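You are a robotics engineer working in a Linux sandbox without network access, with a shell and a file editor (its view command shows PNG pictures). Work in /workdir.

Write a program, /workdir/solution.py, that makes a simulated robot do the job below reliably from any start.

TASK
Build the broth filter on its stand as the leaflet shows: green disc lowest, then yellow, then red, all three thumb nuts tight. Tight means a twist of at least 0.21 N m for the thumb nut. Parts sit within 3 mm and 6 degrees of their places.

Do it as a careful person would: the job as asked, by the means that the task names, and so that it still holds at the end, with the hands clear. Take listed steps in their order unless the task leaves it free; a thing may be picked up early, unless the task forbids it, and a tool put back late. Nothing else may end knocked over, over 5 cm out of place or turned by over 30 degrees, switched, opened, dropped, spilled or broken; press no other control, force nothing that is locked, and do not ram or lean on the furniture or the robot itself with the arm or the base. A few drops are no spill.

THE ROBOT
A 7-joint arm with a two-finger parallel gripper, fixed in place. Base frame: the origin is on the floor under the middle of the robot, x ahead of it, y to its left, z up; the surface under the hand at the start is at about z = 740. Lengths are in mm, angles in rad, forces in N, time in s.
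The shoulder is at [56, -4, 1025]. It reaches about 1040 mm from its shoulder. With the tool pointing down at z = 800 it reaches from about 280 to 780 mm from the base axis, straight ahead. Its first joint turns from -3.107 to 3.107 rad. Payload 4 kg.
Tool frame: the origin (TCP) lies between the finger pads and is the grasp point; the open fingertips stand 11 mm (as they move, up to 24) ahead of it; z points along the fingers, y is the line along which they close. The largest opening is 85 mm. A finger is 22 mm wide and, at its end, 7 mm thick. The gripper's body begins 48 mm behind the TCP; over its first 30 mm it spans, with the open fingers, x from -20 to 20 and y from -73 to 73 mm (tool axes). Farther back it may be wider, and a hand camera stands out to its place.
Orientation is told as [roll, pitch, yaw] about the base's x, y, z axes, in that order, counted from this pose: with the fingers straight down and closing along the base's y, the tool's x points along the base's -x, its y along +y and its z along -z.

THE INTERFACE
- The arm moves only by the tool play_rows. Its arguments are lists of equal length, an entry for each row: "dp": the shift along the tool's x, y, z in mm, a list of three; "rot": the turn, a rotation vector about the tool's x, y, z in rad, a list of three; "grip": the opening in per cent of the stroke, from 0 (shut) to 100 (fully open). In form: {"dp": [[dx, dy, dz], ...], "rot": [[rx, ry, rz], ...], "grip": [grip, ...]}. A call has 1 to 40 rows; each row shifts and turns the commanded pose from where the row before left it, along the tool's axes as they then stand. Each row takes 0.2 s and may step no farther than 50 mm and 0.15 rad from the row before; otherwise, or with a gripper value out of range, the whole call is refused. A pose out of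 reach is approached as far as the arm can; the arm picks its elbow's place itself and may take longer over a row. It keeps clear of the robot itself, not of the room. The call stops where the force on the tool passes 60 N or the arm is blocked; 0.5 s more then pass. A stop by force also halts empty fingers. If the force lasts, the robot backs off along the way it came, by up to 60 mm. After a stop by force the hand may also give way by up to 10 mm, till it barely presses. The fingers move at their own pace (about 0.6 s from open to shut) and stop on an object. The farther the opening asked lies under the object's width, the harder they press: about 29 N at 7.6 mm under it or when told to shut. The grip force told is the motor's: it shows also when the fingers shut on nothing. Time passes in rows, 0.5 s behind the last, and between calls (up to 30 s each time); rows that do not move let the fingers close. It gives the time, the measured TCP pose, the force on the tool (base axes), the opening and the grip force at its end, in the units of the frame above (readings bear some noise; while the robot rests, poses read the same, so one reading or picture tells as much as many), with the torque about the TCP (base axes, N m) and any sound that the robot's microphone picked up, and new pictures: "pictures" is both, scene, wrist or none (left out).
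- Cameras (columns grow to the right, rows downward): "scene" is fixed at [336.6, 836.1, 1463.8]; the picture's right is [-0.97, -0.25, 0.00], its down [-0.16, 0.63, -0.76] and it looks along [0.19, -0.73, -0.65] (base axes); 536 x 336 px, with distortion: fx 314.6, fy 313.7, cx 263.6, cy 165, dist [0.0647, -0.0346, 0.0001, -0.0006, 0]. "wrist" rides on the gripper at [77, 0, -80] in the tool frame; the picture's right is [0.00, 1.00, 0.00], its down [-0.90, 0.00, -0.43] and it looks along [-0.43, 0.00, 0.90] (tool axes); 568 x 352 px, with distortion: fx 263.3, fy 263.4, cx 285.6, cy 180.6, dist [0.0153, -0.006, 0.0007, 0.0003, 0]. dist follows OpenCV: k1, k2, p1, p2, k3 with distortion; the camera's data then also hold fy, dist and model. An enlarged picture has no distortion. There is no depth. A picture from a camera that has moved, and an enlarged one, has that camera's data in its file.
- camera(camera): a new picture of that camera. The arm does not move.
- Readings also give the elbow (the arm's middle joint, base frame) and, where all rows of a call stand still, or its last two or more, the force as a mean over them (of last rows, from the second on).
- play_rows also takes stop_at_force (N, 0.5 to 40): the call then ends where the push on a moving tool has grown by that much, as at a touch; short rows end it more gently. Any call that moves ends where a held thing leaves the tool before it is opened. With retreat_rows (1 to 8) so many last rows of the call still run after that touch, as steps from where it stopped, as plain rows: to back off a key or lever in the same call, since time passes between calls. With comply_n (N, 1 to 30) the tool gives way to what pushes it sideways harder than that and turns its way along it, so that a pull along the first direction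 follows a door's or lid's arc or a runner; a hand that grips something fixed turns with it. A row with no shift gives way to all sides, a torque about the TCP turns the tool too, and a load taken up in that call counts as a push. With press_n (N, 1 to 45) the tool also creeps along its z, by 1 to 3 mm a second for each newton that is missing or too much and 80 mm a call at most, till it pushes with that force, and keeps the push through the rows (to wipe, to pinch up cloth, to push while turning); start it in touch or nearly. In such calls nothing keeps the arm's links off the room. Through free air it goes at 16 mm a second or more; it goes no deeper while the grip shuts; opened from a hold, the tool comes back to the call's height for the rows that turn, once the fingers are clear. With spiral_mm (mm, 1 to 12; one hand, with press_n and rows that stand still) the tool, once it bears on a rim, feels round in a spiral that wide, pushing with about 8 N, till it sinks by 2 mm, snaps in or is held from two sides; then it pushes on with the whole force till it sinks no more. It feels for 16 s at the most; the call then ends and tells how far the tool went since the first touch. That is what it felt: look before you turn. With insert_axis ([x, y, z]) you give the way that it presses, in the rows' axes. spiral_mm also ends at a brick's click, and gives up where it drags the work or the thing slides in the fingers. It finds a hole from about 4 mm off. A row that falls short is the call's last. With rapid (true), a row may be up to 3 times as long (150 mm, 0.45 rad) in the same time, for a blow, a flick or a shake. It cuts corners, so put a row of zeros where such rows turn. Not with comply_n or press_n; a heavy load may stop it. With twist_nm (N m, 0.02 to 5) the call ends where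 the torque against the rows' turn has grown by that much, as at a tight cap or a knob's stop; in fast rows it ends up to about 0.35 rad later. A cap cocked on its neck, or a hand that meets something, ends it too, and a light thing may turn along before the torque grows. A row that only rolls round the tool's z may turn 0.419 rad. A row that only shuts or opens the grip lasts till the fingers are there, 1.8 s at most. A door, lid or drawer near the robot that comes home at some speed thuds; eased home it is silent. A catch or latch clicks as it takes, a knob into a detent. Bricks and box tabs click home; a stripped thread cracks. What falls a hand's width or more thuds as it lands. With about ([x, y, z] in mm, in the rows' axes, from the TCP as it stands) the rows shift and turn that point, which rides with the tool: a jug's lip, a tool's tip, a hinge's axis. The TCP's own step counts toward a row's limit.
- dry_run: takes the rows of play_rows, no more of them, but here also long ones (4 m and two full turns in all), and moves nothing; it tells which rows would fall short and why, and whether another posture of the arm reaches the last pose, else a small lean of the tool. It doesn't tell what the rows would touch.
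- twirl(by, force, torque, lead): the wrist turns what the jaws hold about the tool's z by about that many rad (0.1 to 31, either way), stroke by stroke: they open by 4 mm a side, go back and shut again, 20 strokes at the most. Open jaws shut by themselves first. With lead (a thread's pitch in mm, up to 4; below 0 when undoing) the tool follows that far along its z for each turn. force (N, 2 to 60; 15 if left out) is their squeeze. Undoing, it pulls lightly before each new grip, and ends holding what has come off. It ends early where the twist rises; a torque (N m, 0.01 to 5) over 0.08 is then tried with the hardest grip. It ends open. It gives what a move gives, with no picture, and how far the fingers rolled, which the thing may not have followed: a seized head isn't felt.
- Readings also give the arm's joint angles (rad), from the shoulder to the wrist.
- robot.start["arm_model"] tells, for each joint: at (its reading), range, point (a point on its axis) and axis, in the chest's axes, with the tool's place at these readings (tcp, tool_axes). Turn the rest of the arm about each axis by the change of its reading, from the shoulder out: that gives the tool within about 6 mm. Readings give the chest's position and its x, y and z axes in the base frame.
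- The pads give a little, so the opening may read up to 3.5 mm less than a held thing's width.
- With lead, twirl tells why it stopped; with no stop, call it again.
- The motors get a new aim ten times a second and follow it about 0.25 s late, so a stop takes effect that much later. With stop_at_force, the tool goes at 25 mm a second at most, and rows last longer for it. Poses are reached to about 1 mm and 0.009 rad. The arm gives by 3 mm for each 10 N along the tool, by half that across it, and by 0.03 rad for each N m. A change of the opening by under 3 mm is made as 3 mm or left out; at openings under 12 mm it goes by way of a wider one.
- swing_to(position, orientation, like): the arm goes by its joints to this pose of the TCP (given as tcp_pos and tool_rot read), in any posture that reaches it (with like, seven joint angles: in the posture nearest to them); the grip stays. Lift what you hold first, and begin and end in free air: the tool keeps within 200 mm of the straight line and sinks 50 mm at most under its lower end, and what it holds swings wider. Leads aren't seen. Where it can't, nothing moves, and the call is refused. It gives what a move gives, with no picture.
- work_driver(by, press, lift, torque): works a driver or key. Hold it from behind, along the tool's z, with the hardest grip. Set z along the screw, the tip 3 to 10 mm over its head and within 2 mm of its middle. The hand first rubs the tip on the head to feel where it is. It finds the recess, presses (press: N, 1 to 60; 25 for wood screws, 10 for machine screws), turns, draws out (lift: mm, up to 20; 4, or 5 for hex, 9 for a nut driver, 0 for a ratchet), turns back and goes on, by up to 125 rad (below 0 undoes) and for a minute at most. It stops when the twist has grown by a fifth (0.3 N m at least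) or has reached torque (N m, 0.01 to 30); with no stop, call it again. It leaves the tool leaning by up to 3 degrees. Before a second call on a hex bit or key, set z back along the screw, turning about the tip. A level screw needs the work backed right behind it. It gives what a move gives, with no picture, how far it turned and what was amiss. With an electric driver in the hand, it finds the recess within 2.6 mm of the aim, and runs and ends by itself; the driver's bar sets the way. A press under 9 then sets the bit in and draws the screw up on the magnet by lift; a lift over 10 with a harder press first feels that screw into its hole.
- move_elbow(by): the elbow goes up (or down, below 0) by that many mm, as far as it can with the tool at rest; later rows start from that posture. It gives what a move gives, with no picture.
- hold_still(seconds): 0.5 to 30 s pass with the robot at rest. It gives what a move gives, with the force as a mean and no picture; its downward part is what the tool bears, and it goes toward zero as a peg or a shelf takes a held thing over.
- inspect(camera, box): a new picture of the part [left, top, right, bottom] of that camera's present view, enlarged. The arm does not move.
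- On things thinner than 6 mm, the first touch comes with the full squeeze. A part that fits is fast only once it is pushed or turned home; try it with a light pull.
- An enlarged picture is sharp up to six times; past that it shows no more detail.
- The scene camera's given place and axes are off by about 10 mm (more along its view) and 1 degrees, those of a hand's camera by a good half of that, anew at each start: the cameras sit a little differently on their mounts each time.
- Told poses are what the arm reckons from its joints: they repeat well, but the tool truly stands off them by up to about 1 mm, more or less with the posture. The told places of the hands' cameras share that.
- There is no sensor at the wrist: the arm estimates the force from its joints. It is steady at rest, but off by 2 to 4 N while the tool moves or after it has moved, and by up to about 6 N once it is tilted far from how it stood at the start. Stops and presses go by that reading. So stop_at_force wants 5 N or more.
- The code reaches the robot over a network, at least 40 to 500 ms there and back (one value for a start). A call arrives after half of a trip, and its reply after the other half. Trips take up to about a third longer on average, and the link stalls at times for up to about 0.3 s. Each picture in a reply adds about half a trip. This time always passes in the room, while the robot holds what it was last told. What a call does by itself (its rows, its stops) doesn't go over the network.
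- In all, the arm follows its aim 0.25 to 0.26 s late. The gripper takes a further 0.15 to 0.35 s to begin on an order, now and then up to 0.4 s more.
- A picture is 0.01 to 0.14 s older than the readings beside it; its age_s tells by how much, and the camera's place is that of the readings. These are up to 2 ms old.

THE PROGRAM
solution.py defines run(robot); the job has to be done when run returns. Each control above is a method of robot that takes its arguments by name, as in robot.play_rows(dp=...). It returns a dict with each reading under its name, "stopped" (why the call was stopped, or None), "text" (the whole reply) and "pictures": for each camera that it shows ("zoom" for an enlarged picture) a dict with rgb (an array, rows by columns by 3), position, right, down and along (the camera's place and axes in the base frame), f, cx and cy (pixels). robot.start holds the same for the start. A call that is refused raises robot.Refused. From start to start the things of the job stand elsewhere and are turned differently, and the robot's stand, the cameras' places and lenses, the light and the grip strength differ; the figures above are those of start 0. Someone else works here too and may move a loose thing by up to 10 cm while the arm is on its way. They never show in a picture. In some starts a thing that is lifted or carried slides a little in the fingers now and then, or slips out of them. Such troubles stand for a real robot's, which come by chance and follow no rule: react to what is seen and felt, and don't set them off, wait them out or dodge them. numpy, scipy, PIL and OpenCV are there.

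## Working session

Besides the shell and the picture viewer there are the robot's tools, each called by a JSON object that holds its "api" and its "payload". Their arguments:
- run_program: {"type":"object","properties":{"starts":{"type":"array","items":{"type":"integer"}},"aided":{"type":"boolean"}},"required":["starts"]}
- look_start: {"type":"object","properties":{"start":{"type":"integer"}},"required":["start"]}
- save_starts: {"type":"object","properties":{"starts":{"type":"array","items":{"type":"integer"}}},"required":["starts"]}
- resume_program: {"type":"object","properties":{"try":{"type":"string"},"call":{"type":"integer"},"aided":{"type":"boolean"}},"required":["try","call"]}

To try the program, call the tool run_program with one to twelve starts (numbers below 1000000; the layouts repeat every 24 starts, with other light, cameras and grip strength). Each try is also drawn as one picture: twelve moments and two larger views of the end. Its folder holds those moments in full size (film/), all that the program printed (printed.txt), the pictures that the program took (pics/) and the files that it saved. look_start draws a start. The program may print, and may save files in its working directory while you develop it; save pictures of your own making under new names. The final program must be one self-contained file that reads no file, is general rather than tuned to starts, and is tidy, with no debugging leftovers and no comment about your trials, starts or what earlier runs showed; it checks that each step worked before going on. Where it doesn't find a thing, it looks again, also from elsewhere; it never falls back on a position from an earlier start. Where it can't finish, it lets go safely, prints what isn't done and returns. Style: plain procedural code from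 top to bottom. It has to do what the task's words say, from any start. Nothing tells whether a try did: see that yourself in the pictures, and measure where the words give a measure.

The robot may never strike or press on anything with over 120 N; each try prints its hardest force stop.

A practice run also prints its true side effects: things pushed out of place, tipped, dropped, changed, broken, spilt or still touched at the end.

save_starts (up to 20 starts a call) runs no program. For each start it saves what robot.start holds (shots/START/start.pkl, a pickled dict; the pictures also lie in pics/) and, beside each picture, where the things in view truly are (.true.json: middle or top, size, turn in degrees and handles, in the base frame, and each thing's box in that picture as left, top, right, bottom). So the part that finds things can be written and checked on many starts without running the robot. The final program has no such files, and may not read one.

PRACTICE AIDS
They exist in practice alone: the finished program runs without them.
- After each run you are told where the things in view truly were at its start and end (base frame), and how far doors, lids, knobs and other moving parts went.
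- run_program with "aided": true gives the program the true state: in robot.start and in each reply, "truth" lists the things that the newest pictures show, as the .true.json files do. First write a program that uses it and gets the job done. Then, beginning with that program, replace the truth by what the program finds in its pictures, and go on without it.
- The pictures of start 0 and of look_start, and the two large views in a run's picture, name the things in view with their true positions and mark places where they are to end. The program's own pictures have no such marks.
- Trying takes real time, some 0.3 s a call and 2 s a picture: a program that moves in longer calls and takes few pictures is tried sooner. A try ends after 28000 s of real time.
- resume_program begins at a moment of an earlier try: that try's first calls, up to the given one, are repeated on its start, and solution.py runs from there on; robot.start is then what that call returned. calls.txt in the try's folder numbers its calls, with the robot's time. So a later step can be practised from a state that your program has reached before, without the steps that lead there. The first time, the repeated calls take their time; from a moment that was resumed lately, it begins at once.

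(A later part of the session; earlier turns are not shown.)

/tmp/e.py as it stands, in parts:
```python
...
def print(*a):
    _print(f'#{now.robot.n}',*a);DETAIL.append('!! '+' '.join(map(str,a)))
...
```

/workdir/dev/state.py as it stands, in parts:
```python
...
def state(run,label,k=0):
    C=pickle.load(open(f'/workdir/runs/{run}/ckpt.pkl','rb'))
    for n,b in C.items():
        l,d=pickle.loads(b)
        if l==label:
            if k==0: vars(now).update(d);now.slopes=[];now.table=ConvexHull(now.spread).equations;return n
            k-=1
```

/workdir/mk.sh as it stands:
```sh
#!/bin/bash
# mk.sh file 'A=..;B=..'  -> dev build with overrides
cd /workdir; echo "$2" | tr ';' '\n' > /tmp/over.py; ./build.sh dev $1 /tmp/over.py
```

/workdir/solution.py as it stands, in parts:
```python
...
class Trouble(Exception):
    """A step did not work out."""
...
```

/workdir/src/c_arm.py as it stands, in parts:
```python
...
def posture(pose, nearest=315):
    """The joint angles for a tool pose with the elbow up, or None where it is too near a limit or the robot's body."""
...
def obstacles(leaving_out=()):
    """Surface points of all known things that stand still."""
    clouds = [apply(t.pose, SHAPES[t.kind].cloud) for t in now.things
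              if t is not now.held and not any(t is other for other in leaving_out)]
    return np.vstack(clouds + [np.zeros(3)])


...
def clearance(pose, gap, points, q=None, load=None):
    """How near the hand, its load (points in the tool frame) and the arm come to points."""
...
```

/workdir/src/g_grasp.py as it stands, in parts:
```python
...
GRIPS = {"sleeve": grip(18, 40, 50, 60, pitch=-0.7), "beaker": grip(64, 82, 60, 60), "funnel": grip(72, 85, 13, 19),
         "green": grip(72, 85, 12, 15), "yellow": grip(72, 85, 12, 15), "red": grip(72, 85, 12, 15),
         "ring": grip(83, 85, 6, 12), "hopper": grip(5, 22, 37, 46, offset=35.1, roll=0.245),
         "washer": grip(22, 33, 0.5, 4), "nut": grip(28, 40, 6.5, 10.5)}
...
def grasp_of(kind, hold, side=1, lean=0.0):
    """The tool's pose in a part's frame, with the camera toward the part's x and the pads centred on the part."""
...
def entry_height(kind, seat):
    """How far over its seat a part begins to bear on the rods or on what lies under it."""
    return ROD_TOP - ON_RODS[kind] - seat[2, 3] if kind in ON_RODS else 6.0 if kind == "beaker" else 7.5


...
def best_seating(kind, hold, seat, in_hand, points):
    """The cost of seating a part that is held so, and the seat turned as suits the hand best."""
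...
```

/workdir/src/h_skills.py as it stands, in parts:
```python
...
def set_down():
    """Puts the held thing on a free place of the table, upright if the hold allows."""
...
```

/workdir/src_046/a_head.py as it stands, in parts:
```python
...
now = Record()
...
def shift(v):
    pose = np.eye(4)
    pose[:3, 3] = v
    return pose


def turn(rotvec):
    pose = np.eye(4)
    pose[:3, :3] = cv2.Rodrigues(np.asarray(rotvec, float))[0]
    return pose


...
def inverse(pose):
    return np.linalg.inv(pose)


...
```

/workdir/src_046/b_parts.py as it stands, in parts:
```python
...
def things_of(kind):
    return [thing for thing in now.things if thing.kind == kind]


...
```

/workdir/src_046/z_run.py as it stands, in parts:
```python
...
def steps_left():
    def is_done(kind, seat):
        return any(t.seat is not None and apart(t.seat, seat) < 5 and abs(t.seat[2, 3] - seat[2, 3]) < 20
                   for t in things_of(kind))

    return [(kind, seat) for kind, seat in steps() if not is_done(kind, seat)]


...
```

```bash
cd /workdir && cat src/h_skills.py
```

```text
# ---------------------------------------------------------------- picking and placing


def sight(thing, reach):
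    """Measures a loose thing anew, and which way up it lies. Tells whether it is still about where it was."""
    kind, view = thing.kind, look_at(thing.kind, thing.pose, reach + 3)
    guesses = [thing.pose] if kind in SYMMETRIC else [thing.pose, flipped(kind, thing.pose)]
    poses = [fit_standing([view], kind, guess, reach)[0] for guess in guesses]
    scores = [edge_score(view, kind, pose) - handicap for pose, handicap in zip(poses, (0, 0.05))]
    if max(scores) > 0.33:
        thing.pose = poses[np.argmax(scores)]
    return max(scores) > 0.33


def check_hold():
    """Raises Trouble where the fingers no longer hold the thing."""
    thing, width = now.held, now.grip.width
    if not max(1.0, width - 5.5) < now.gap < width + 5:
        now.held, thing.pose = None, now.pose @ now.in_hand
        forget(thing)
        raise Trouble(f"the {thing.kind} is not in the fingers")


def pinch_frame(kind, pose):
    """Where the fingers pinch a held part: y is the line along which they close, z lies nearest to the part's axis."""
    across = now.pose[:3, 1]
    up = unit(pose[:3, 2] - (pose[:3, 2] @ across) * across)
    frame = shift(apply(pose, Z * now.grip.waist))
    frame[:3, :3] = np.array([np.cross(across, up), across, up]).T
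    return frame


def is_between_pads(kind, pose):
    """Whether a part at a pose would have the place at which it is pinched between the pads."""
    line = np.vstack([circle(now.grip.offset, height, 72) for height in np.linspace(0, SHAPES[kind].height, 20)])
    x, y, z = apply(inverse(now.pose) @ pose, line).T
    return np.any((np.abs(x) < 13) & (np.abs(y) < 5) & (z < tip_reach(now.gap) + 1.5))


def fit_held(view, kind, pose, turning, handicap):
    """Draws a held part's pose onto a picture's edges as it can slide, or also turn, in the fingers, with a score."""
    if kind in EARED and turning:
        trials = np.array([pose @ turn(Z * spin) for spin in np.arange(-0.2, 0.2, 0.008)])
        pose = trials[edge_scores(view, kind, pose, trials, 0.6).argmax()]
    freedom = np.r_[2, 0.7, 1, turning * np.array([0.04 if now.grip is BY_WALL else 0.01, 0.06, 0.06 * (kind in EARED)])]
    for _ in range(2):
        pose, quality = fit([view], kind, pose, freedom, pinch_frame(kind, pose))
    score = edge_score(view, kind, pose) + certainty(view, kind, pose) / 2 + (quality - 0.45) / 3
    return Record(pose=pose, score=score * is_between_pads(kind, pose) - handicap)


def turned_far(view, kind, pose):
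    """Poses that a held part may have after it has turned in the fingers by much."""
    frame, guesses = pinch_frame(kind, pose), []
    ticks = np.linspace(-1, 1, 15) * min(22, size_of(kind))
    shifts = np.array([shift(a * frame[:3, 0] + (b - ticks[-1] / 2) * Z) for a in ticks for b in ticks])
    for angle in np.linspace(-1, 1, 15) * min(1.5, 36 / size_of(kind)):
        turned_pose = frame @ turn(Y * angle) @ inverse(frame) @ pose
        scores = edge_scores(view, kind, turned_pose, shifts @ turned_pose, 0.09 * ticks[-1])
        guesses.append((scores.max(), shifts[scores.argmax()] @ turned_pose))
    spreads = [0.1 * ticks[-1], 1.5 if now.grip.offset else 0.3, 0.1 * ticks[-1], 0.06 * bool(now.grip.offset), 0.08, 0]
    return [home_in([view], kind, guess, frame, spreads)[0] for _, guess in sorted(guesses, key=lambda one: -one[0])[:5]]


def measure_hold(view=None):
    """Measures how the held thing lies in the fingers, and tells whether that can be seen.

    A slide or a turn in them is believed only where it fits clearly better.
    """
    check_hold()
    if now.grip is BY_EAR:
        return False
    kind, pose = now.held.kind, now.pose @ now.in_hand
    view = view or look_at(kind, pose, 12)
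    pose = fit([view], kind, pose, [0.1, 1, 0.1, 0, 0, 0], now.pose)[0]
    frame = pinch_frame(kind, pose)
    slid = best_shift(view, kind, pose, 9, (frame[:3, 0] * (0.4 if kind == "sleeve" else 1), frame[:3, 2]))
    fits = [fit_held(view, kind, pose, False, 0), fit_held(view, kind, slid, False, 0.03)]
    if kind != "sleeve":
        guesses = (pose, slid, home_in([view], kind, pose, frame, [3, 0.3, 3, 0.08 * (now.grip is BY_WALL), 0.15, 0])[0])
        fits += [fit_held(view, kind, guess, True, 0.03 if kind in EARED else 0.07) for guess in guesses]
    best = max(fits, key=lambda one: one.score)
    for _ in range(2):
        if best.score < (0.5 if kind == "sleeve" else 0.6):
            view = look_at(kind, best.pose, min(35, 1.5 * size_of(kind)))
            reach = min(20, size_of(kind) / 2)
            slid = best_shift(view, kind, shift(-Z * reach) @ pose, reach, (frame[:3, 0] * 0.2, Z))
            fits += [fit_held(view, kind, slid, False, 0.06)]
            fits += [fit_held(view, kind, guess, True, 0.12) for guess in turned_far(view, kind, best.pose)]
            best = max(fits, key=lambda one: one.score)
    if best.score > 0.4:
        now.in_hand = inverse(now.pose) @ best.pose
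    return best.score > 0.4


def drag_clear(thing):
    """Draws a thing that cannot be taken where it lies away from what is next to it, with the fingertips on top."""
    tool, way = clearing_drag(thing)
    now.opening = 0.0
    travel(shift(Z * 40) @ tool)
    move(shift(Z * 12) @ tool)
    feel_to(shift(-Z * 6) @ tool, 7)
    press_through([now.aim] * 2 + [shift(way * far) @ now.aim for far in range(3, 31, 3)], 8)
    thing.pose = shift(18 * way) @ thing.pose
    forget(thing)
    rise(40)


def pick(thing, seat):
    """Takes a thing if it can be taken. Tells whether it is held in a way that serves to seat it."""
    kind = thing.kind
    grasp, hold, serves = choose_grasp(thing, seat) if tilt_of(thing.pose) < 0.01 else (None, None, False)
    if grasp is None:
        if not study(thing):
            dismiss(thing)
            raise Trouble(f"what looked like the {kind} is none")
        if tilt_of(thing.pose) < 0.25:
            grasp, hold, serves = choose_grasp(thing, seat)
        else:
            grasp, hold = righting_grasp(thing)
    if grasp is None:
        thing.tried.append(np.eye(4))
        drag_clear(thing)
        return False
    if tilt_of(thing.pose) < 0.25:
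        now.opening, back = hold.opening, Z * (SHAPES[kind].height - hold.tip + 8)
    else:
        now.opening, back = hold.snug, -(thing.pose @ grasp)[:3, 2] * (30 if size_of(kind) < 30 or hold.offset else 50)
    thing.tried.append(grasp)
    near, up = shift(back) @ thing.pose @ grasp, thing.pose[:3, 2]
    over = raised(near, near[2, 3] + 32)
    travel(near if over is None else over)
    for reach in (min(20, 3 + 0.5 * size_of(kind)), 3):
        if not sight(thing, reach):
            forget(thing)
            raise Trouble(f"the {kind} is not where it was")
        if thing.pose[:3, 2] @ up < 0:
            return False
        if reach > 3:
            move(shift(back) @ thing.pose @ grasp)
    *before, tool = way_in(thing, hold, grasp)
    play([pose for pose in before for _ in range(2)])
    if feel_to(tool, 9) and not is_near(now.pose, tool, 2):
        move(shift(back) @ now.aim)
        raise Trouble(f"the fingers met something beside the {kind}")
    set_gap(0)
    now.held, now.grip = thing, hold
    now.in_hand = inverse(now.pose) @ thing.pose
    now.in_hand[1, 3] = inverse(grasp)[1, 3]
    check_hold()
    if kind == "sleeve" and abs(thing.pose[2, 3] - TABLE - BLOCK_TOP) < 4:
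        now.things.append(loose("peg", thing.pose))
    rise(35, 15.0)
    return measure_hold() and serves and tilt_of(now.pose @ now.in_hand) < 0.3


def let_go():
    """Opens the fingers where the held thing now rests, and draws the hand up."""
    thing, hold, now.held = now.held, now.grip, None
    thing.pose, thing.tried = now.pose @ now.in_hand, []
    set_gap(min(hold.opening, hold.width + 13))
    rise(SHAPES[thing.kind].height - hold.tip + 25, 25.0)


def set_down():
    """Puts the held thing on a free place of the table, upright if the hold allows."""
    thing = now.held
    for place in free_places(thing):
        with suppress(NoWay):
            travel(shift(Z * 40) @ putting_down(place))
            break
    else:
        raise Trouble(f"the {thing.kind} cannot be put down")
    seen = measure_hold()
    move(shift(Z * 30) @ putting_down(place))
    feel_to(shift(-Z * 0.5) @ putting_down(place), 7, 5.0)
    let_go()
    if not seen or tilt_of(thing.pose) > (0.17 if thing.kind == "sleeve" else 0.5):
        forget(thing)
    thing.pose = shift([*middle_of(thing.kind, thing.pose)[:2], TABLE]) @ turn(Z * heading_of(thing.pose))


def stack():
    """The parts that sit on the stand's axis, from the top down."""
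    return sorted((t for t in now.things if t.seat is not None and apart(t.seat, np.eye(4)) < 5),
                  key=lambda t: -t.seat[2, 3])


def locate(view, kind, pose):
    """Where a view shows a standing part near a pose, or None."""
    for reach in (5, 14):
        found = fit([view], kind, best_shift(view, kind, pose, reach), [2, 2, 0, 0, 0, 0.01 * (kind in EARED)])[0]
        if edge_score(view, kind, found) > (0.33 if kind in ("rods", "funnel") else 0.4):
            return found
    return None


def sight_seat(kind):
    """Measures anew the held thing and the stand. Returns by how much the top of the stack is off the stand's axis."""
    if kind in ON_RODS:
        mark, local, shown = "rods", np.eye(4), np.vstack([np.array(RODS) + Z * h for h in (ROD_TOP, ROD_TOP - 25)])
    elif kind == "beaker":
        mark, local, shown = "stand", np.eye(4), circle(60, PLATE_TOP, 12)
    else:
        mark, local = stack()[0].kind, stack()[0].seat
        shown = apply(local, circle(52, SHAPES[mark].height, 12))
    held = apply(now.pose @ now.in_hand, SHAPES[kind].cloud)
    view = close_up(np.vstack([apply(now.stand.pose, shown), held]), 9)
    if not measure_hold(view) or tilt_of(now.pose @ now.in_hand) > 0.25:
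        back_off()
        set_down()
        raise Trouble(f"the {kind} had shifted in the fingers")
    view.covers = covers()
    top = base = locate(view, mark, now.stand.pose @ local)
    if kind in STACKED:
        funnel = things_of("funnel")[0]
        seen = locate(look_at("funnel", funnel.pose, 6), "funnel", funnel.pose)
        base = top if seen is None else seen @ inverse(funnel.seat) @ local
    if base is not None:
        set_stand(base @ inverse(local))
    elif not now.stand_checked:
        raise Trouble("the stand is not as it was")
    return np.zeros(3) if top is None else top[:3, 3] - base[:3, 3]


def bring_near(goal):
    """Carries the held thing low to a clear place by the stand, far from the table's edges, to lift it there."""
    others = [apply(t.pose, SHAPES[t.kind].cloud) for t in now.things
              if t.kind in GRIPS and t.seat is None and t is not now.held]
    others = np.vstack(others + [now.stand.pose[:3, 3] + Z * 35])
    height = others[:, 2].max() + 25 - (np.vstack([load_points(), hand_corners(now.gap)]) @ now.pose[2, :3]).min()
    places = np.vstack([circle(radius, 0, 24) for radius in (190, 230)]) + now.stand.pose[:3, 3]
    cost = (np.maximum(0, 170 + beyond(now.table, places))
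            + 0.5 * np.maximum(0, 60 - cKDTree(others[:, :2]).query(places[:, :2])[0])
            + 0.5 * np.linalg.norm((places - now.pose[:3, 3])[:, :2], axis=1)
            + 0.5 * np.linalg.norm((places - goal[:3, 3])[:, :2], axis=1))
    for place in places[np.argsort(cost)[:8]] if max(height, now.pose[2, 3]) < CRUISING - 15 else ():
        for pose in (goal.copy(), turn(Z * (azimuth_of(place) - azimuth_of(now.pose[:3, 3]))) @ now.aim):
            pose[:3, 3] = [*place[:2], height]
            if posture(pose) is not None and clearance(pose, now.gap, obstacles(), posture(pose), load_points()) > 22:
                way = way_between(now.aim, pose, height)
                if way and max(step[2, 3] for step in way) < height + 50:
                    return travel(pose, height)


def seat_held(seat):
    """Brings the held thing over its seat and lowers it till it rests there. Returns the seat as it is turned."""
    kind, entry, aside = now.held.kind, entry_height(now.held.kind, seat), np.zeros(3)
    cost, seat = best_seating(kind, now.grip, seat, now.in_hand, obstacles())
    if cost == np.inf:
        raise Trouble(f"the {kind} cannot be seated as it is held")

    def over(height):
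        return shift(aside + Z * height) @ now.stand.pose @ seat @ inverse(now.in_hand)

    def height():
        return now.pose[2, 3] - over(0)[2, 3]

    bring_near(over(entry + 25))
    travel(over(entry + 25))
    for _ in range(3):
        aside = sight_seat(kind)
        if is_near(now.aim, over(entry + 25), 3):
            break
        move(over(entry + 25))
    move(over(entry + 12))
    move(over(entry + 4))
    feel_to(over(entry - (7.5 if kind == "nut" else 9)), 12 if kind == "nut" else 8, 3.0)
    if height() > entry - 2.8 and kind == "nut":
        # Turned to and fro under a push, a nut lets its chamfer draw it onto the rod.
        axis = now.pose @ now.in_hand
        press_through([axis @ turn(-Z * angle) @ inverse(axis) @ now.aim for angle in (0.15, 0.3, 0.15, 0) * 2], 16)
    if height() > entry - 2.8:
        press_through([now.aim] * 2, 8, spiral_mm=5)
        if height() < entry - 2.8:
            set_stand(shift((now.pose[:3, 3] - over(0)[:3, 3]) * [1, 1, 0]) @ now.stand.pose)
    if height() < entry - 2.8 and kind != "nut" and height() > 0.5:
        feel_to(over(-3), 13, 5.0)
    if height() > {"nut": entry - 2.8, "washer": 7}.get(kind, 3):
        raise Trouble(f"the {kind} did not go down to its seat")
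    if kind in STACKED:
        # The stack has play: draw it onto the axis, and ease off so that the opening fingers do not drag it.
        move(shift(-aside) @ over(height() + 1.2), 2.0)
    return seat


def sits(kind, seat):
    """The pose in which a look shows a part on its seat, or None. Those of the stack must show clearly."""
    place, reach = now.stand.pose @ seat, 7 if kind in STACKED else 2
    view = look_at(kind, place, 6 + reach)
    pose = fit([view], kind, best_shift(view, kind, place, reach), [2, 2, 1, 0.03, 0.03, 0])[0]
    least = {"sleeve": 0.27, "washer": 0.27, "funnel": 0.38, "hopper": 0.38}.get(kind, 0.54)
    error = middle_of(kind, pose) - middle_of(kind, place)
    if (edge_score(view, kind, pose) > least and tilt_of(pose) < 0.04 + 1 / size_of(kind)
            and np.linalg.norm(error[:2]) < reach + 1 and abs(error[2]) < 2.5
            and (kind != "washer" or colour_at(view, apply(pose, circle(8.5, 8, 24)))[0] == "grey")):
        return pose
    return None


def check_seated(thing, from_here=False):
    """Tells whether a part is seen on its seat, from one of several sides, and forgets it if not.

    A part of the stack that is off the stand's axis is noted as loose, so that it is set in once more.
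    """
    poses = outlooks(middle_of(thing.kind, thing.pose), (260, 300, 220), 3)
    for _ in chain([now.pose] * from_here, visits(poses)):
        pose = sits(thing.kind, thing.seat)
        if pose is not None:
            if thing.kind in STACKED and apart(pose, thing.pose) > 2.2 and now.reseatings < 4:
                now.reseatings += 1
                thing.seat, thing.pose = None, shift(pose[:3, 3] - thing.pose[:3, 3]) @ thing.pose
            return True
    forget(thing)
    return False


def back_off():
    """Goes straight up till the hand and its load are over the things near them."""
    points = obstacles()
    near = points[np.linalg.norm(points[:, :2] - now.pose[:2, 3], axis=1) < 110, 2]
    hand = hand_corners(now.gap) if now.held is None else np.vstack([hand_corners(now.gap), load_points()])
    if now.held is None and now.opening == 0:
        set_gap(now.gap + 8)
    rise(max(20, near.max(initial=TABLE + 40) + 20 - apply(now.pose, hand)[:, 2].min()))
```

```bash
cd /workdir && cat dev/state.py; cat dev/e12.py; cat src/z_run.py; cat src/i_nuts.py; grep '^==' runs/046_start61/detail.txt | tail -5
```

```text
exec(open('/workdir/dev/data.py').read())
def state(run,label,k=0):
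    C=pickle.load(open(f'/workdir/runs/{run}/ckpt.pkl','rb'))
    for n,b in C.items():
        l,d=pickle.loads(b)
        if l==label:
            if k==0: vars(now).update(d);now.slopes=[];now.table=ConvexHull(now.spread).equations;return n
            k-=1
# full run with checkpoints and, with DROPS, deliberate drops.  RESUME: run name prefix; the checkpoint is matched by pose
RESUME=None
LAST=99
DROPS=1
import glob,os
_print=print
def print(*a):
    _print(f'#{now.robot.n}',*a);DETAIL.append('!! '+' '.join(map(str,a)))
_match=match
def match(view,kind,point,reach):
    p,s=_match(view,kind,point,reach);MATCH.append((now.robot.n,kind,point,p,s));return p,s
MATCH=[]
_confirm=confirm
def confirm(thing):
    ok=_confirm(thing);FITS.append((now.robot.n,'conf',thing.kind,thing.pose,ok));DETAIL.append(f'   conf {thing.kind} {middle_of(thing.kind,thing.pose).round().tolist()} tilt {np.degrees(tilt_of(thing.pose)):.0f} {ok}');return ok
_study=study
def study(thing):
    ok=_study(thing);m=middle_of(thing.kind,thing.pose);DETAIL.append(f'   study {thing.kind} {m.round(1).tolist()} tilt {np.degrees(tilt_of(thing.pose)):.0f} {ok} true {tr(NAME.get(thing.kind,thing.kind),m)}');return ok
class Enough(Exception): pass
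_take=take
def take(kind,seat):
    i=19-len(steps_left())
    if i>LAST: raise Enough()
    checkpoint(i);return _take(kind,seat)
_tighten=tighten
def tighten():
    checkpoint(19);return _tighten()
_seat_held=seat_held
DROPPED=set()
def seat_held(seat):
    i=19-len(steps_left())
    if DROPS and i not in DROPPED and i in PLAN:
        DROPPED.add(i);kind=now.held.kind
        c,s=best_seating(kind,now.grip,seat,now.in_hand,obstacles())
        bring_near(now.stand.pose@shift(Z*(entry_height(kind,s)+25))@s@inverse(now.in_hand));rows=paced(way_to(now.stand.pose@shift(Z*(entry_height(kind,s)+25))@s@inverse(now.in_hand),CRUISING),42.0)
        anywhere=RNG.random()<0.3;ok=[k for k,p in enumerate(rows) if apart(p,now.stand.pose)>(95 if anywhere else 150) and (anywhere or p[2,3]<1010)] or [0]
        k=ok[int(RNG.random()*len(ok))]
        print(f'DROP {kind} at {rows[k][:3,3].round().tolist()}')
        rows=rows[:k+4];play(rows,[0.0]*min(k,len(rows))+[min(85,GRIPS[kind].width+12)]*(len(rows)-min(k,len(rows))))
        thing=now.held;now.held=None;thing.pose=now.pose@now.in_hand;forget(thing);raise Trouble('dropped')
    return _seat_held(seat)
def experiment(robot):
    global RNG,PLAN
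    RNG=np.random.default_rng(int(abs(robot.start['tcp_pos'][0])*10));PLAN=set(RNG.choice(19,DROPS,replace=False).tolist())
    try:
        if RESUME:
            d,*found=min((np.linalg.norm(pickle.loads(b)[1]['pose'][:3,3]-robot.start['tcp_pos']),os.path.basename(os.path.dirname(path)),n) for path in glob.glob(f'/workdir/runs/{RESUME}*/ckpt.pkl') for n,b in pickle.load(open(path,'rb')).items())
            _print('resume',found,round(d,1))
            restore(robot,*found);vars(now).setdefault('reseatings',0);vars(now).setdefault('sides',1);now.table=ConvexHull(now.spread).equations;vars(now).setdefault('table_tone',np.log([140.,140,140]))
        else: begin(robot);prepare()
        build();print('DONE')
    except Enough: print('ENOUGH')
    except Trouble as e: print('STOPPED',e)
    finally: pickle.dump(MATCH,open('match.pkl','wb'))
    withdraw()


# ---------------------------------------------------------------- the job

def begin(robot):
    vars(now).clear()
    now.robot, now.things, now.last_seen, now.held, now.in_hand = robot, [], {}, None, None
    now.mount, now.doubt, now.slopes, now.opening = np.eye(4), 10.0, [], STROKE
    now.mirages, now.stand_checked, now.reseatings, now.sides = [], False, 0, 1
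    now.spread, now.area = np.zeros((0, 2)), np.array([[1.0, 0, -2000]])
    note(robot.start)
    learn_arm(robot.start)
    now.lens = view_of(robot.start["pictures"]["wrist"])


def steps():
    """The parts in the order of the leaflet, each with its seat in the stand's frame."""
    order = [("sleeve", rod + Z * PLATE_TOP) for rod in RODS] + [("beaker", Z * RECESS_FLOOR)]
    level = PLATE_TOP + 85
    for kind in ("funnel", "green", "yellow", "red"):
        order += [(kind, Z * level), ("ring", Z * (level + 18.3))]
        level += 29
    order.append(("hopper", Z * level))
    order += [("washer", rod + Z * (level + 21.3)) for rod in RODS] + [("nut", rod + Z * NUT_SEAT) for rod in RODS]
    return [(kind, shift(place)) for kind, place in order]


def steps_left():
    def is_done(kind, seat):
        return any(t.seat is not None and apart(t.seat, seat) < 5 and abs(t.seat[2, 3] - seat[2, 3]) < 20
                   for t in things_of(kind))

    return [(kind, seat) for kind, seat in steps() if not is_done(kind, seat)]


def lies_high(thing):
    """Whether a thing lies loose on what is built so far."""
    return thing.seat is None and thing is not now.held and thing.pose[2, 3] > TABLE + 70


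def topmost(thing):
    """The loose part that lies on a thing, or else the thing itself."""
    middle, top = middle_of(thing.kind, thing.pose), apply(thing.pose, SHAPES[thing.kind].cloud)[:, 2].max()
    for other in now.things:
        if other.kind in GRIPS and other.seat is None and middle_of(other.kind, other.pose)[2] > middle[2] + 4:
            points = apply(other.pose, SHAPES[other.kind].cloud)
            over = np.linalg.norm((points - middle)[:, :2], axis=1) < SHAPES[thing.kind].bodies[0].outline[:, 0].max()
            if over.any() and points[over, 2].max() > top:
                return other
    return thing


def take(kind, seat):
    """Gets a part of a kind into the fingers, so that it can be seated. What lies on it is put aside."""
    for _ in range(6):
        if not any(thing.seat is None for thing in things_of(kind)) and not hunt((kind,), now.sides):
            now.mirages, now.sides = [], 3
            raise NotFound(f"no {kind} was found")
        thing = topmost(min((t for t in things_of(kind) if t.seat is None),
                            key=lambda t: (not lies_high(t), apart(t.pose, shift(now.shoulder)) + 300 * len(t.tried))))
        if pick(thing, seat if thing.kind == kind else dict(steps())[thing.kind]) and thing.kind == kind:
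            return
        if now.held is not None:
            set_down()
    raise Trouble(f"the {kind} could not be taken in a way that serves")


def put(seat):
    """Seats the held thing and checks that it is there."""
    thing, seat = now.held, seat_held(seat)
    if thing.kind == "nut":
        start_nut(seat)
        run_down(thing)
        return leave_nut()
    let_go()
    thing.seat, thing.pose = seat, now.stand.pose @ seat
    if not check_seated(thing, True):
        raise Trouble(f"the {thing.kind} is not seen on its seat")


def look_round(place):
    """Checks the loose things round a place, and looks for all that have gone where they were last seen."""
    near = [t for t in now.things if t.kind in GRIPS and t.seat is None and t is not now.held
            and apart(t.pose, place) < 150 and not lies_high(t)]
    for _ in visits(outlooks(place[:3, 3] * [1, 1, 0] + Z * TABLE, (400, 460, 340), 3, TABLE + 200) if near else ()):
        near = [thing for thing in near if not sight(thing, 6)]
        if not near:
            break
    for thing in near:
        forget(thing)
    for kind in GRIPS:
        if missing(kind):
            hunt((kind,), 0)


def recover(kind, seat, mishaps):
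    """Gets clear after a mishap at a step, and takes in how things are now."""
    place = now.pose
    back_off()
    if now.held is not None and (mishaps % 2 == 0 or now.held.kind != kind):
        set_down()
    if apart(place, now.stand.pose) < 200:
        lost_there = missing(kind) and kind in now.last_seen and apart(shift(now.last_seen[kind]), now.stand.pose @ seat) < 30
        find_stand()
        now.stand_checked = True
        if lost_there and kind != "nut":
            now.things.append(loose(kind, now.stand.pose @ seat))
            now.things[-1].seat = seat
            check_seated(now.things[-1])
        elif kind in STACKED + ("hopper",) and not missing(kind) and not any(map(lies_high, now.things)):
            check_seated(stack()[0])
    look_round(place)


def build():
    """Does the steps of the leaflet that are left, with new attempts after mishaps, and tightens the nuts."""
    mishaps, failed = Counter(), False
    while True:
        left = steps_left()
        kind, seat = (left or steps()[-1:])[0]
        try:
            if failed:
                failed = False
                recover(kind, seat, mishaps[len(left)])
            elif not left:
                return tighten()
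            else:
                if now.held is not None and now.held.kind != kind:
                    set_down()
                if now.held is None:
                    take(kind, seat)
                put(seat)
                now.stand_checked = False
        except Trouble as trouble:
            print(f"{kind}: {trouble}; trying again.")
            failed = True
            mishaps[len(steps_left())] += 5 if isinstance(trouble, NotFound) else 1
            if max(mishaps.values()) > 9:
                raise


def prepare():
    """Surveys the table, and after a mishap gets clear and does so again."""
    for attempts_left in (2, 1, 0):
        try:
            return survey()
        except Trouble as trouble:
            if not attempts_left:
                raise
            print(f"{trouble}; looking again.")
            back_off()


def withdraw():
    """Puts down what is held and takes the hand clear of everything."""
    try:
        back_off()
        if now.held is not None:
            set_down()
        travel(overview_pose(azimuth_of(now.pose[:3, 3])))
    except (Trouble, now.robot.Refused) as trouble:
        print(f"The hand could not be parked: {trouble}.")


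def run(robot):
    begin(robot)
    try:
        prepare()
        build()
        print("The filter is built and all three nuts are tight.")
    except (Trouble, robot.Refused) as trouble:
        print(f"Stopped: {trouble}. Not done: {''.join(kind + ', ' for kind, _ in steps_left())}tightening the nuts.")
    withdraw()


# ---------------------------------------------------------------- the thumb nuts

LEAD = 1.35 / (2 * np.pi)
NUT_SEAT = PLATE_TOP + 231.0
NUT_OPEN = 35.0
TWIST = 0.3


def wrench_pose(nut, swivel, rise=0.0):
    """The tool's pose at a nut on its rod, at a height that serves all along the thread."""
    place = apply(now.stand.pose, [*nut.seat[:2, 3], NUT_SEAT + 1.0 + rise]) + nut.offset
    return shift(place) @ turn(Z * (wrench_heading(nut.seat) + swivel)) @ grasp_of("nut", GRIPS["nut"])


def roll_rows(nut, start, end):
    return [wrench_pose(nut, swivel) for swivel in np.linspace(start, end, int(abs(end - start) / 0.23) + 2)[1:]]


def sight_nut(nut, reach):
    """Measures a nut on its rod from both ends of a stroke. Returns how far it is over its washer."""
    hopper, views = things_of("hopper")[0], []
    shown = np.vstack([apply(t.pose, SHAPES[t.kind].cloud) for t in (nut, hopper)])
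    rise = max(0.0, now.aim[2, 3] - wrench_pose(nut, 0)[2, 3])
    if now.opening != NUT_OPEN:
        set_gap(NUT_OPEN)
    for swivel in (-SWIVEL, SWIVEL):
        if not is_near(now.aim, wrench_pose(nut, swivel, rise), 6):
            move(wrench_pose(nut, swivel, rise))
        views.append(close_up(shown, 5))
    pose = best_shift(views[1], "hopper", hopper.pose, 5)
    for _ in range(2):
        pose, quality = fit(views, "hopper", pose, [2, 2, 1, 0.002, 0.002, 0.02])
    if quality < 0.2:
        raise Trouble("the stand is not where it was")
    stand = pose @ inverse(hopper.seat)
    set_stand(shift([*stand[:2, 3], TABLE]) @ turn(Z * heading_of(stand)))
    seen = best_shift(views[1], "nut", stand @ nut.seat, reach, (Z, now.pose[:3, 1] * 1.5 / reach))
    for _ in range(2):
        seen, quality = fit(views, "nut", seen, [1.5, 1.5, 1.5, 0, 0, 0])
    if quality < 0.22:
        nut.tried.append(now.pose)
        if len(nut.tried) > 1:
            forget(nut)
        raise Trouble("the nut is not on its rod")
    nut.seat[2, 3] = (inverse(stand) @ seen)[2, 3]
    nut.pose = now.stand.pose @ nut.seat
    nut.offset = (seen[:3, 3] - nut.pose[:3, 3]) * [1, 1, 0]
    return nut.seat[2, 3] - NUT_SEAT


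def check_nut(stopped=None):
    if stopped or not 24 < now.gap < 31:
        raise Trouble("the fingers lost the nut on its rod")


def turn_on(nut, strokes):
    """Turns a nut on by some strokes, which are short so that the fingers clear the hopper. Ends holding it."""
    forth, back = roll_rows(nut, SWIVEL, -SWIVEL), roll_rows(nut, -SWIVEL, SWIVEL)
    move(back[-1])
    for done in range(0, strokes, 2):
        count, skip = min(2, strokes - done), 0 if done else 1 + len(back)
        poses = ([forth[-1]] + back + [back[-1]] + forth) * count
        gaps = ([NUT_OPEN] * (1 + len(back)) + [0.0] * (1 + len(forth))) * count
        check_nut(play(poses[skip:], gaps[skip:]))


def run_down(nut):
    """Turns a nut down its thread till it meets its washer, but no farther: one nut alone would tilt the hopper."""
    for _ in range(6):
        strokes = min(16, round((sight_nut(nut, 3) - 0.2) / (2 * SWIVEL * LEAD)))
        if strokes > 0:
            turn_on(nut, strokes)
            nut.seat[2, 3] -= strokes * 2 * SWIVEL * LEAD
            nut.pose = now.stand.pose @ nut.seat
        if strokes < 5:
            return
    raise Trouble("a nut does not go down its thread")


def start_nut(seat):
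    """Gives the held nut its first turn on the rod, and leaves it there."""
    nut, rod = now.held, now.stand.pose @ seat
    play([rod @ shift(-Z * LEAD * angle) @ turn(-Z * angle) @ inverse(rod) @ now.aim
          for angle in np.linspace(0, 2 * SWIVEL, 15)[1:]])
    nut.seat, nut.offset, nut.tried = shift([*seat[:2, 3], ROD_TOP - 6]), np.zeros(3), []
    now.held, nut.pose = None, now.stand.pose @ nut.seat


def leave_nut():
    set_gap(NUT_OPEN)
    rise(26)


def holds_twist(nut):
    """Takes a nut anew and tries to turn it on. Tells whether it withstood the twist."""
    back = roll_rows(nut, -SWIVEL, SWIVEL)
    check_nut(play([now.aim] + back + [back[-1]], [NUT_OPEN] * (1 + len(back)) + [0.0]))
    stopped = play(roll_rows(nut, SWIVEL, -SWIVEL), twist_nm=TWIST)
    check_nut()
    return bool(stopped)


def tighten():
    """Draws the nuts down in turn, till all three withstand the twist one after the other."""
    nuts, in_a_row = [nut for nut in things_of("nut") if nut.seat is not None], 0
    for visit in range(24):
        nut = nuts[visit % 3]
        now.opening = NUT_OPEN
        travel(wrench_pose(nut, -SWIVEL, 22))
        run_down(nut)
        turn_on(nut, 2 if visit < 3 else 1)
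        in_a_row = in_a_row + 1 if holds_twist(nut) else 0
        leave_nut()
        if in_a_row == 3:
            return
    raise Trouble("the nuts did not get tight")
== 15 call 365 t 669.9
== 16 call 383 t 697.2
== 17 call 419 t 820.0
== 18 call 448 t 889.3
== 19 call 491 t 1046.5
```

```bash
cd /workdir && cat src/c_arm.py
```

```text
# ---------------------------------------------------------------- the arm

def note(reply):
    """Keeps the readings of a reply. The aim is the pose that the motors were last told."""
    now.pose = shift(reply["tcp_pos"])
    now.pose[:3, :3] = Rotation.from_euler("xyz", reply["tool_rot"]).as_matrix() @ np.diag([-1.0, 1, -1])
    now.aim = now.pose
    now.force = np.array(reply["contact_force"])
    now.twist = float(np.array(reply["wrist_torque"]) @ now.pose[:3, 2])
    now.gap = reply["finger_gap"]
    now.joints = np.array(reply["joint angles"])
    return reply


def learn_arm(start):
    """Takes the lengths of the arm's links from its model."""
    model = start["arm_model"]
    point = np.array(model["point"]) + start["chest position"]
    now.shoulder = np.array([point[0, 0], point[0, 1], point[1, 2]])
    now.upper, now.fore = np.linalg.norm(point[3] - point[1]), np.linalg.norm(point[5] - point[3])
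    now.wrist = np.linalg.norm(np.array(model["tcp"]) + start["chest position"] - point[5])


def posture(pose, nearest=315):
    """The joint angles for a tool pose with the elbow up, or None where it is too near a limit or the robot's body."""
    wrist = pose[:3, 3] - now.wrist * pose[:3, 2] - now.shoulder
    span = np.linalg.norm(wrist)
    cosine = (span ** 2 - now.upper ** 2 - now.fore ** 2) / (2 * now.upper * now.fore)
    if not np.cos(2.42) < cosine < np.cos(0.3) or np.hypot(pose[0, 3], pose[1, 3]) < nearest:
        return None
    q1, q4 = np.arctan2(wrist[1], wrist[0]), np.arccos(cosine)
    q2 = np.arccos(wrist[2] / span) - np.arctan2(now.fore * np.sin(q4), now.upper + now.fore * cosine)
    m = (turn(Z * q1) @ turn(Y * (q2 + q4))).T @ pose @ turn(Z * np.pi)
    q5, q6, q7 = -np.arctan2(m[1, 2], m[0, 2]), np.arccos(m[2, 2]), -np.arctan2(m[2, 1], -m[2, 0])
    if q2 < -0.3 or abs(q1) > 1.9 or abs(q5) > 1.7 or not 0.35 < q6 < 1.98 or abs(q7) > 2.8:
        return None
    return np.array([q1, q2, 0, q4, q5, q6, q7])


def arm_at(q):
    """The elbow's place and the tool's pose for joint angles."""
    elbow = (shift(now.shoulder) @ turn(Z * q[0]) @ turn(Y * q[1]) @ shift(Z * now.upper) @ turn(-Z * q[2]))
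    tool = (elbow @ turn(Y * q[3]) @ shift(Z * now.fore) @ turn(-Z * q[4]) @ turn(Y * q[5])
            @ turn(-Z * (q[6] + np.pi)) @ shift(Z * now.wrist))
    return elbow[:3, 3], tool


def tip_reach(gap):
    """How far the fingertips stand ahead of the TCP at an opening."""
    return np.sqrt(57.2 ** 2 - (gap / 2 - 5.2) ** 2) - 32.9


def mirrored(boxes):
    return np.array(boxes + [((a[0], -b[1], a[2]), (b[0], -a[1], b[2])) for a, b in boxes], float)


def finger_outline(gap):
    """What the camera sees of the fingers, as boxes in the tool frame: (low corner, high corner)."""
    tip, half = tip_reach(gap), gap / 2
    return mirrored([((-11, half, tip - 40), (11, half + 7, tip)), ((-9, half, tip - 40), (9, half + 12.5, tip - 6)),
                     ((-18, half, tip - 60), (18, half + 30, tip - 40))])


def finger_boxes(gap):
    """The room that the fingers take, whose backs widen like wedges."""
    tip, half = tip_reach(gap), gap / 2
    return mirrored([((-11, half, tip - 40), (11, half + 7, tip))]
                    + [((-9, half, tip - 40), (9, half + back, tip - up)) for up, back in ((6, 15), (15, 20), (27, 26))]
                    + [((-18, max(half - 12, 0), tip - 60), (18, half + 30, tip - 40)),
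                       ((-18, 0, -105), (18, 60 + 13 * gap / STROKE, tip - 60))])


# The palm, the camera on its bracket, the housing behind it and the plug box on the far side.
HAND_BOXES = np.array([((-22, -40, -100), (22, 40, -48)), ((37, -14, -130), (98, 14, -81)),
                       ((35, -47, -168), (82, 47, -135)), ((-54, -19, -125), (-30, 19, -84))], float)


def hand_corners(gap):
    boxes = np.vstack([finger_boxes(gap), HAND_BOXES])
    corners = [np.stack([boxes[:, i, 0], boxes[:, j, 1], boxes[:, k, 2]], 1)
               for i in (0, 1) for j in (0, 1) for k in (0, 1)]
    return np.vstack(corners + [circle(46, -now.wrist, 8)])


def obstacles(leaving_out=()):
    """Surface points of all known things that stand still."""
    clouds = [apply(t.pose, SHAPES[t.kind].cloud) for t in now.things
              if t is not now.held and not any(t is other for other in leaving_out)]
    return np.vstack(clouds + [np.zeros(3)])


def segment_distance(points, a, b):
    share = np.clip((points - a) @ (b - a) / ((b - a) @ (b - a)), 0, 1)
    return np.linalg.norm(points - a - share[:, None] * (b - a), axis=1).min()


def clearance(pose, gap, points, q=None, load=None):
    """How near the hand, its load (points in the tool frame) and the arm come to points."""
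    local = apply(inverse(pose), points)
    room = min(60, segment_distance(local, -Z * 110, -Z * 250) - 39,
               segment_distance(local, -Z * 260, -Z * now.wrist) - 48)
    near = local[np.linalg.norm(local + Z * 40, axis=1) < 220]
    boxes = np.vstack([finger_boxes(gap), HAND_BOXES])
    if load is not None:
        boxes = np.vstack([boxes, [(load.min(0), load.max(0))]])
    if len(near):
        outside = np.maximum(boxes[:, 0] - near[:, None], near[:, None] - boxes[:, 1])
        room = min(room, np.sqrt((np.maximum(outside, 0) ** 2).sum(2).min()))
    if q is not None:
        elbow = arm_at(q)[0]
        room = min(room, segment_distance(points, elbow, apply(pose, -Z * now.wrist)) - 65,
                   segment_distance(points, now.shoulder, elbow) - 70)
    return room


def overhang(pose, gap):
    """How far the hand stands out over the area that the things span, toward walls and leaflet."""
    return max(0.0, beyond(now.area, apply(pose, hand_corners(gap))).max())


def play(poses, gaps=None, **options):
    """Runs the tool through poses, with an opening for each. Returns why it was stopped, or None."""
    gaps = [now.opening] * len(poses) if gaps is None else gaps
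    for first in range(0, len(poses), 40):
        path, now.opening = [now.aim] + poses[first:first + 40], gaps[first:first + 40][-1]
        steps = list(zip(path, path[1:]))
        reply = note(now.robot.play_rows(
            dp=[(a[:3, :3].T @ (b[:3, 3] - a[:3, 3])).round(4).tolist() for a, b in steps],
            rot=[turn_between(a, b).round(6).tolist() for a, b in steps],
            grip=[100 * gap / STROKE for gap in gaps[first:first + 40]], **options))
        if now.held is not None:
            check_hold()
        if reply["stopped"]:
            return reply["stopped"]
        if "out of reach" not in reply["text"]:
            lag = np.linalg.norm(now.pose[:3, 3] - path[-1][:3, 3])
            now.aim = between(path[-1], now.pose, [0.3 / max(1.2, lag)])[0] if lag < 12 else now.pose
    return None


def paced(way, step):
    """Rows along a list of poses, at most step apart and eased in and out."""
    lengths = [max(np.linalg.norm(b[:3, 3] - a[:3, 3]) / step, np.linalg.norm(turn_between(a, b)) / 0.13, 1e-6)
               for a, b in zip(way, way[1:])]
    marks = np.r_[0, np.cumsum(lengths)]
    count = int(np.ceil(marks[-1])) + (1 if marks[-1] > 1 else 0)
    speeds = np.ones(count)
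    speeds[[0, -1]] = 0.5
    rows = []
    for mark in np.cumsum(speeds) / speeds.sum() * marks[-1]:
        i = min(np.searchsorted(marks, mark), len(lengths)) - 1
        rows += between(way[i], way[i + 1], [(mark - marks[i]) / lengths[i]])
    return rows


def move(pose, step=30.0, **options):
    """Goes straight to a pose. Returns why it was stopped, or None."""
    return play(paced([now.aim, pose], step), **options)


def feel_to(pose, force, step=5.0):
    """Goes gently to a pose. Tells whether it met something: the force reading is rough, so a touch has to repeat."""
    touch = None
    for _ in range(5):
        stopped = move(pose, step, stop_at_force=force)
        if not stopped:
            return False
        if "force" not in stopped or (touch is not None and is_near(now.pose, touch, 1.3)):
            break
        touch = now.pose
    return True


def press_through(poses, force, **options):
    """Runs the tool through poses while it pushes straight down with a force."""
    play(poses, press_n=force, insert_axis=(-now.pose[2, :3]).tolist(), **options)
    now.aim = shift(-Z * 0.3 * max(0, now.force[2] - 2)) @ now.pose


def set_gap(gap):
    play([now.aim], [float(np.clip(gap, 0, STROKE))])


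def raised(pose, height):
    """The pose lifted to a height, and drawn toward the robot as far as its reach asks."""
    inward = unit((now.shoulder - pose[:3, 3]) * [1, 1, 0])
    for pull in (0, 20, -20, 40, -40, 70, -70, 100, 140, 180, 230):
        lifted = shift(Z * max(0, height - pose[2, 3]) + inward * pull) @ pose
        if posture(lifted) is not None:
            return lifted
    return None


def rise(by, step=30.0):
    """Goes up by so much, or by as much of it as the arm can."""
    for share in (1, 0.8, 0.6, 0.4):
        pose = raised(now.aim, now.aim[2, 3] + by * share)
        if pose is not None:
            return move(pose, step)
    return move(shift(Z * by / 2) @ now.aim, step)


def straight_way(a, b):
    return between(a, b, np.linspace(0, 1, int(np.linalg.norm(b[:3, 3] - a[:3, 3]) / 9) + 2))


def joint_way(a, b):
    """Poses between two reachable ones, as the joints turn evenly."""
    qa, qb = posture(a), posture(b)
    count = int(np.abs(qb - qa).max() / 0.05 + np.linalg.norm(b[:3, 3] - a[:3, 3]) / 9) + 2
    return [arm_at(q)[1] for q in np.linspace(qa, qb, count)]


def load_points():
    return None if now.held is None else apply(now.in_hand, SHAPES[now.held.kind].cloud)


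def spare_room(legs, gap, points, load, least):
    """By how much a way of three legs (up, across, down) stays farther from the things than it has to.

    A load also has to stay over the table, and clear of it.
    """
    start, goal = legs[0][0], legs[2][-1]
    near = [min(28.0, clearance(pose, gap, points, posture(pose), load)) - 3 for pose in (start, goal)]
    allowed = max(overhang(start, gap), overhang(goal, gap), 60) + 10
    spare = np.inf
    if load is not None:
        out = beyond(now.table, np.array(legs[0] + legs[1] + legs[2])[:, :3, 3])
        lows = [apply(pose, load)[:, 2].min() for pose in [start, goal] + legs[1]]
        spare = min((max(out[0], out[-1], -30) + 10 - out.max()) / 5, min(lows) - min(lows[:2] + [TABLE + 30]) + 5)
    for number, leg in enumerate(legs):
        i = 0
        while i < len(leg) and spare > least:
            pose = leg[i]
            room = clearance(pose, gap, points, posture(pose), load)
            if room < min(near + [9]):
                return -np.inf
            wanted = (near[0], min(28, near[0] + apart(pose, start) / 5, near[1] + apart(pose, goal) / 5), near[1])[number]
            spare = min(spare, room - wanted, (allowed - overhang(pose, gap)) / 4,
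                        pose[2, 3] - min(start[2, 3], goal[2, 3], TABLE + 170) + 12)
            i += max(1, int(room / 14))
    return spare


def way_between(start, goal, cruising=CRUISING):
    """The lowest way from one pose to another that keeps clear of the things, if need be nearer the robot, or None."""
    points, load, gap = obstacles(), load_points(), max(now.gap, now.opening)
    best = (-25, None)
    lowest = max(min(start[2, 3], goal[2, 3]), cruising if apart(start, goal) > 70 else 0)
    heights = np.arange(lowest, max(start[2, 3], goal[2, 3], 1170) + 40, 40)
    for pulls, height in product(((0, 0), (0, 90), (90, 0), (90, 90)), heights):
        a, b = (raised(shift(unit((now.shoulder - p[:3, 3]) * [1, 1, 0]) * pull) @ p, height)
                for p, pull in zip((start, goal), pulls))
        if a is None or b is None:
            continue
        legs = [straight_way(start, a), joint_way(a, b), straight_way(b, goal)]
        spare = spare_room(legs, gap, points, load, best[0])
        if spare > best[0]:
            best = (spare, legs[0] + legs[1] + legs[2])
        if spare >= 0:
            break
    return best[1]


def way_to(goal, cruising):
    """A way to a pose, if need be by a detour to one side of its start or end."""
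    way = way_between(now.aim, goal, cruising)
    for angle, end in product((0.2, -0.2, 0.4, -0.4), (now.aim, goal)):
        via = raised(shift(now.shoulder) @ turn(Z * angle) @ shift(-now.shoulder) @ end, TABLE + 200)
        if (way is None and via is not None and overhang(via, now.gap) < 60
                and clearance(via, max(now.gap, now.opening), obstacles(), posture(via), load_points()) > 28):
            there = way_between(now.aim, via)
            on = there and way_between(via, goal)
            way = on and there + on
    if way is None:
        raise NoWay("there is no clear way for the arm")
    return way


def travel(goal, cruising=CRUISING):
    """Goes to a pose round or over the things. Where there is most room, a strayed elbow is put back up."""
    way, stopped = way_to(goal, cruising), None
    if abs(now.joints[2]) > 0.4:
        points, load = obstacles(), load_points()
        room = [clearance(pose, now.gap, points, None, load) for pose in way[::4]]
        if max(room) > 45:
            i = 4 * int(np.argmax(room))
            stopped = (i and play(paced(way[:i + 1], 42.0))) or swing(way[i])
            way = [now.aim] + way[min(i + 1, len(way) - 1):]
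    stopped = stopped or play(paced(way, 42.0))
    if not stopped and not is_near(now.pose, goal, 8):
        stopped = swing(goal)
    if stopped:
        raise Trouble(f"the arm was stopped on its way ({stopped})")
    if not is_near(now.pose, goal, 15):
        raise NoWay("the arm fell short")
    lag = np.linalg.norm(now.pose[:3, 3] - now.aim[:3, 3])
    now.aim = between(now.pose, now.aim, [0.7 / max(0.7, lag)])[0]


def visits(poses):
    """Goes to one pose after the other, and passes over those that the arm cannot get to."""
    for pose in poses:
        try:
            travel(pose)
        except NoWay:
            continue
        yield pose


def swing(pose):
    """Goes to a pose by the joints, with the elbow up, if that way is clear. Returns why it was stopped, or None."""
    goal, points, load = posture(pose), obstacles(), load_points()
    if goal is None or any(clearance(arm_at(q)[1], now.gap, points, q, load) < 20 for q in np.linspace(now.joints, goal, 30)):
        return None
    angles = Rotation.from_matrix(pose[:3, :3] @ np.diag([-1.0, 1, -1])).as_euler("xyz")
    try:
        reply = note(now.robot.swing_to(position=pose[:3, 3].tolist(), orientation=angles.tolist(),
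                                        like=posture(pose).tolist()))
    except now.robot.Refused:
        return None
    if now.held is not None:
        check_hold()
    if is_near(now.pose, pose, 2.5):
        now.aim = pose
    return reply["stopped"]
```

```bash
cd /workdir && cat > dev/t_nutseat.py <<'E'
exec(open('/workdir/dev/state.py').read())
state('046_start61',17)
kind,seat=steps_left()[0]
nut=[t for t in things_of('nut') if t.seat is None][0]
now.held=nut;now.grip=GRIPS['nut']
for dz in (0,1,2,3,4,-2):
  for tilt in (0,0.03,0.1):
    ih=shift(Z*-dz)@inverse(grasp_of('nut',GRIPS['nut']))@turn(Y*tilt)
    c,s=best_seating('nut',now.grip,seat,ih,obstacles())
    pose=now.stand.pose@s@inverse(ih);e=entry_height('nut',seat)
    print(dz,tilt,round(c,1),[(round(clearance(shift(Z*u)@pose,40,obstacles()),1),round(clearance(shift(Z*u)@pose,28,obstacles()),1),None if posture(shift(Z*u)@pose,265) is None else posture(shift(Z*u)@pose,265)[6].round(2)) for u in (e,e+25)])
E
python dev/t_nutseat.py
```

```text
0 0 6.8 [(np.float64(5.0), np.float64(7.6), np.float64(-0.41)), (np.float64(19.4), np.float64(19.5), np.float64(-0.41))]
0 0.03 6.3 [(np.float64(5.5), np.float64(7.9), np.float64(-0.42)), (np.float64(19.7), np.float64(19.9), np.float64(-0.42))]
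0 0.1 5.4 [(np.float64(6.4), np.float64(8.6), np.float64(-0.46)), (np.float64(20.7), np.float64(20.7), np.float64(-0.46))]
1 0 6.8 [(np.float64(5.0), np.float64(7.5), np.float64(-0.41)), (np.float64(18.4), np.float64(18.7), np.float64(-0.41))]
1 0.03 6.3 [(np.float64(5.5), np.float64(7.9), np.float64(-0.42)), (np.float64(18.8), np.float64(19.0), np.float64(-0.42))]
1 0.1 5.4 [(np.float64(6.4), np.float64(8.6), np.float64(-0.46)), (np.float64(19.7), np.float64(19.8), np.float64(-0.46))]
2 0 6.8 [(np.float64(5.0), np.float64(6.8), np.float64(-0.41)), (np.float64(17.5), np.float64(17.9), np.float64(-0.41))]
2 0.03 6.3 [(np.float64(5.5), np.float64(7.4), np.float64(-0.42)), (np.float64(17.9), np.float64(18.2), np.float64(-0.42))]
2 0.1 5.4 [(np.float64(6.4), np.float64(8.6), np.float64(-0.46)), (np.float64(18.8), np.float64(19.0), np.float64(-0.46))]
3 0 6.8 [(np.float64(5.0), np.float64(6.2), np.float64(-0.41)), (np.float64(16.6), np.float64(17.1), np.float64(-0.41))]
3 0.03 6.3 [(np.float64(5.5), np.float64(6.8), np.float64(-0.42)), (np.float64(17.0), np.float64(17.4), np.float64(-0.42))]
3 0.1 5.4 [(np.float64(6.4), np.float64(8.2), np.float64(-0.46)), (np.float64(17.8), np.float64(18.1), np.float64(-0.46))]
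4 0 7.3 [(np.float64(4.5), np.float64(5.6), np.float64(-0.41)), (np.float64(15.8), np.float64(16.3), np.float64(-0.41))]
4 0.03 6.8 [(np.float64(5.0), np.float64(6.2), np.float64(-0.42)), (np.float64(16.1), np.float64(16.6), np.float64(-0.42))]
4 0.1 5.7 [(np.float64(6.1), np.float64(7.6), np.float64(-0.46)), (np.float64(16.9), np.float64(17.3), np.float64(-0.46))]
-2 0 6.7 [(np.float64(5.1), np.float64(7.6), np.float64(-0.41)), (np.float64(21.2), np.float64(21.2), np.float64(-0.41))]
-2 0.03 6.2 [(np.float64(5.6), np.float64(7.9), np.float64(-0.42)), (np.float64(21.6), np.float64(21.6), np.float64(-0.42))]
-2 0.1 5.0 [(np.float64(6.8), np.float64(8.6), np.float64(-0.46)), (np.float64(22.5), np.float64(22.5), np.float64(-0.45))]
```

```bash
cd /workdir && python - <<'E'
import re
p='src/h_skills.py';s=open(p).read()
a='''    if cost == np.inf:
        raise Trouble(f"the {kind} cannot be seated as it is held")
'''
b='''    if cost == np.inf:
        set_down()
        raise Trouble(f"the {kind} could not be seated as it was held")
'''
assert a in s
open(p,'w').write(s.replace(a,b))
E
./mk.sh dev/e12.py 'DROPS=0' && python -c "import ast;ast.parse(open('solution.py').read())" && tail -5 solution.py | cut -c1-200 && df -h /workdir | tail -1 && du -sh runs
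```

```text
2470 solution.py
    except Enough: print('ENOUGH')
    except Trouble as e: print('STOPPED',e)
    finally: pickle.dump(MATCH,open('match.pkl','wb'))
    withdraw()
DROPS=0
/dev/vda        252G   13G   69G  17% /
12G	runs
```

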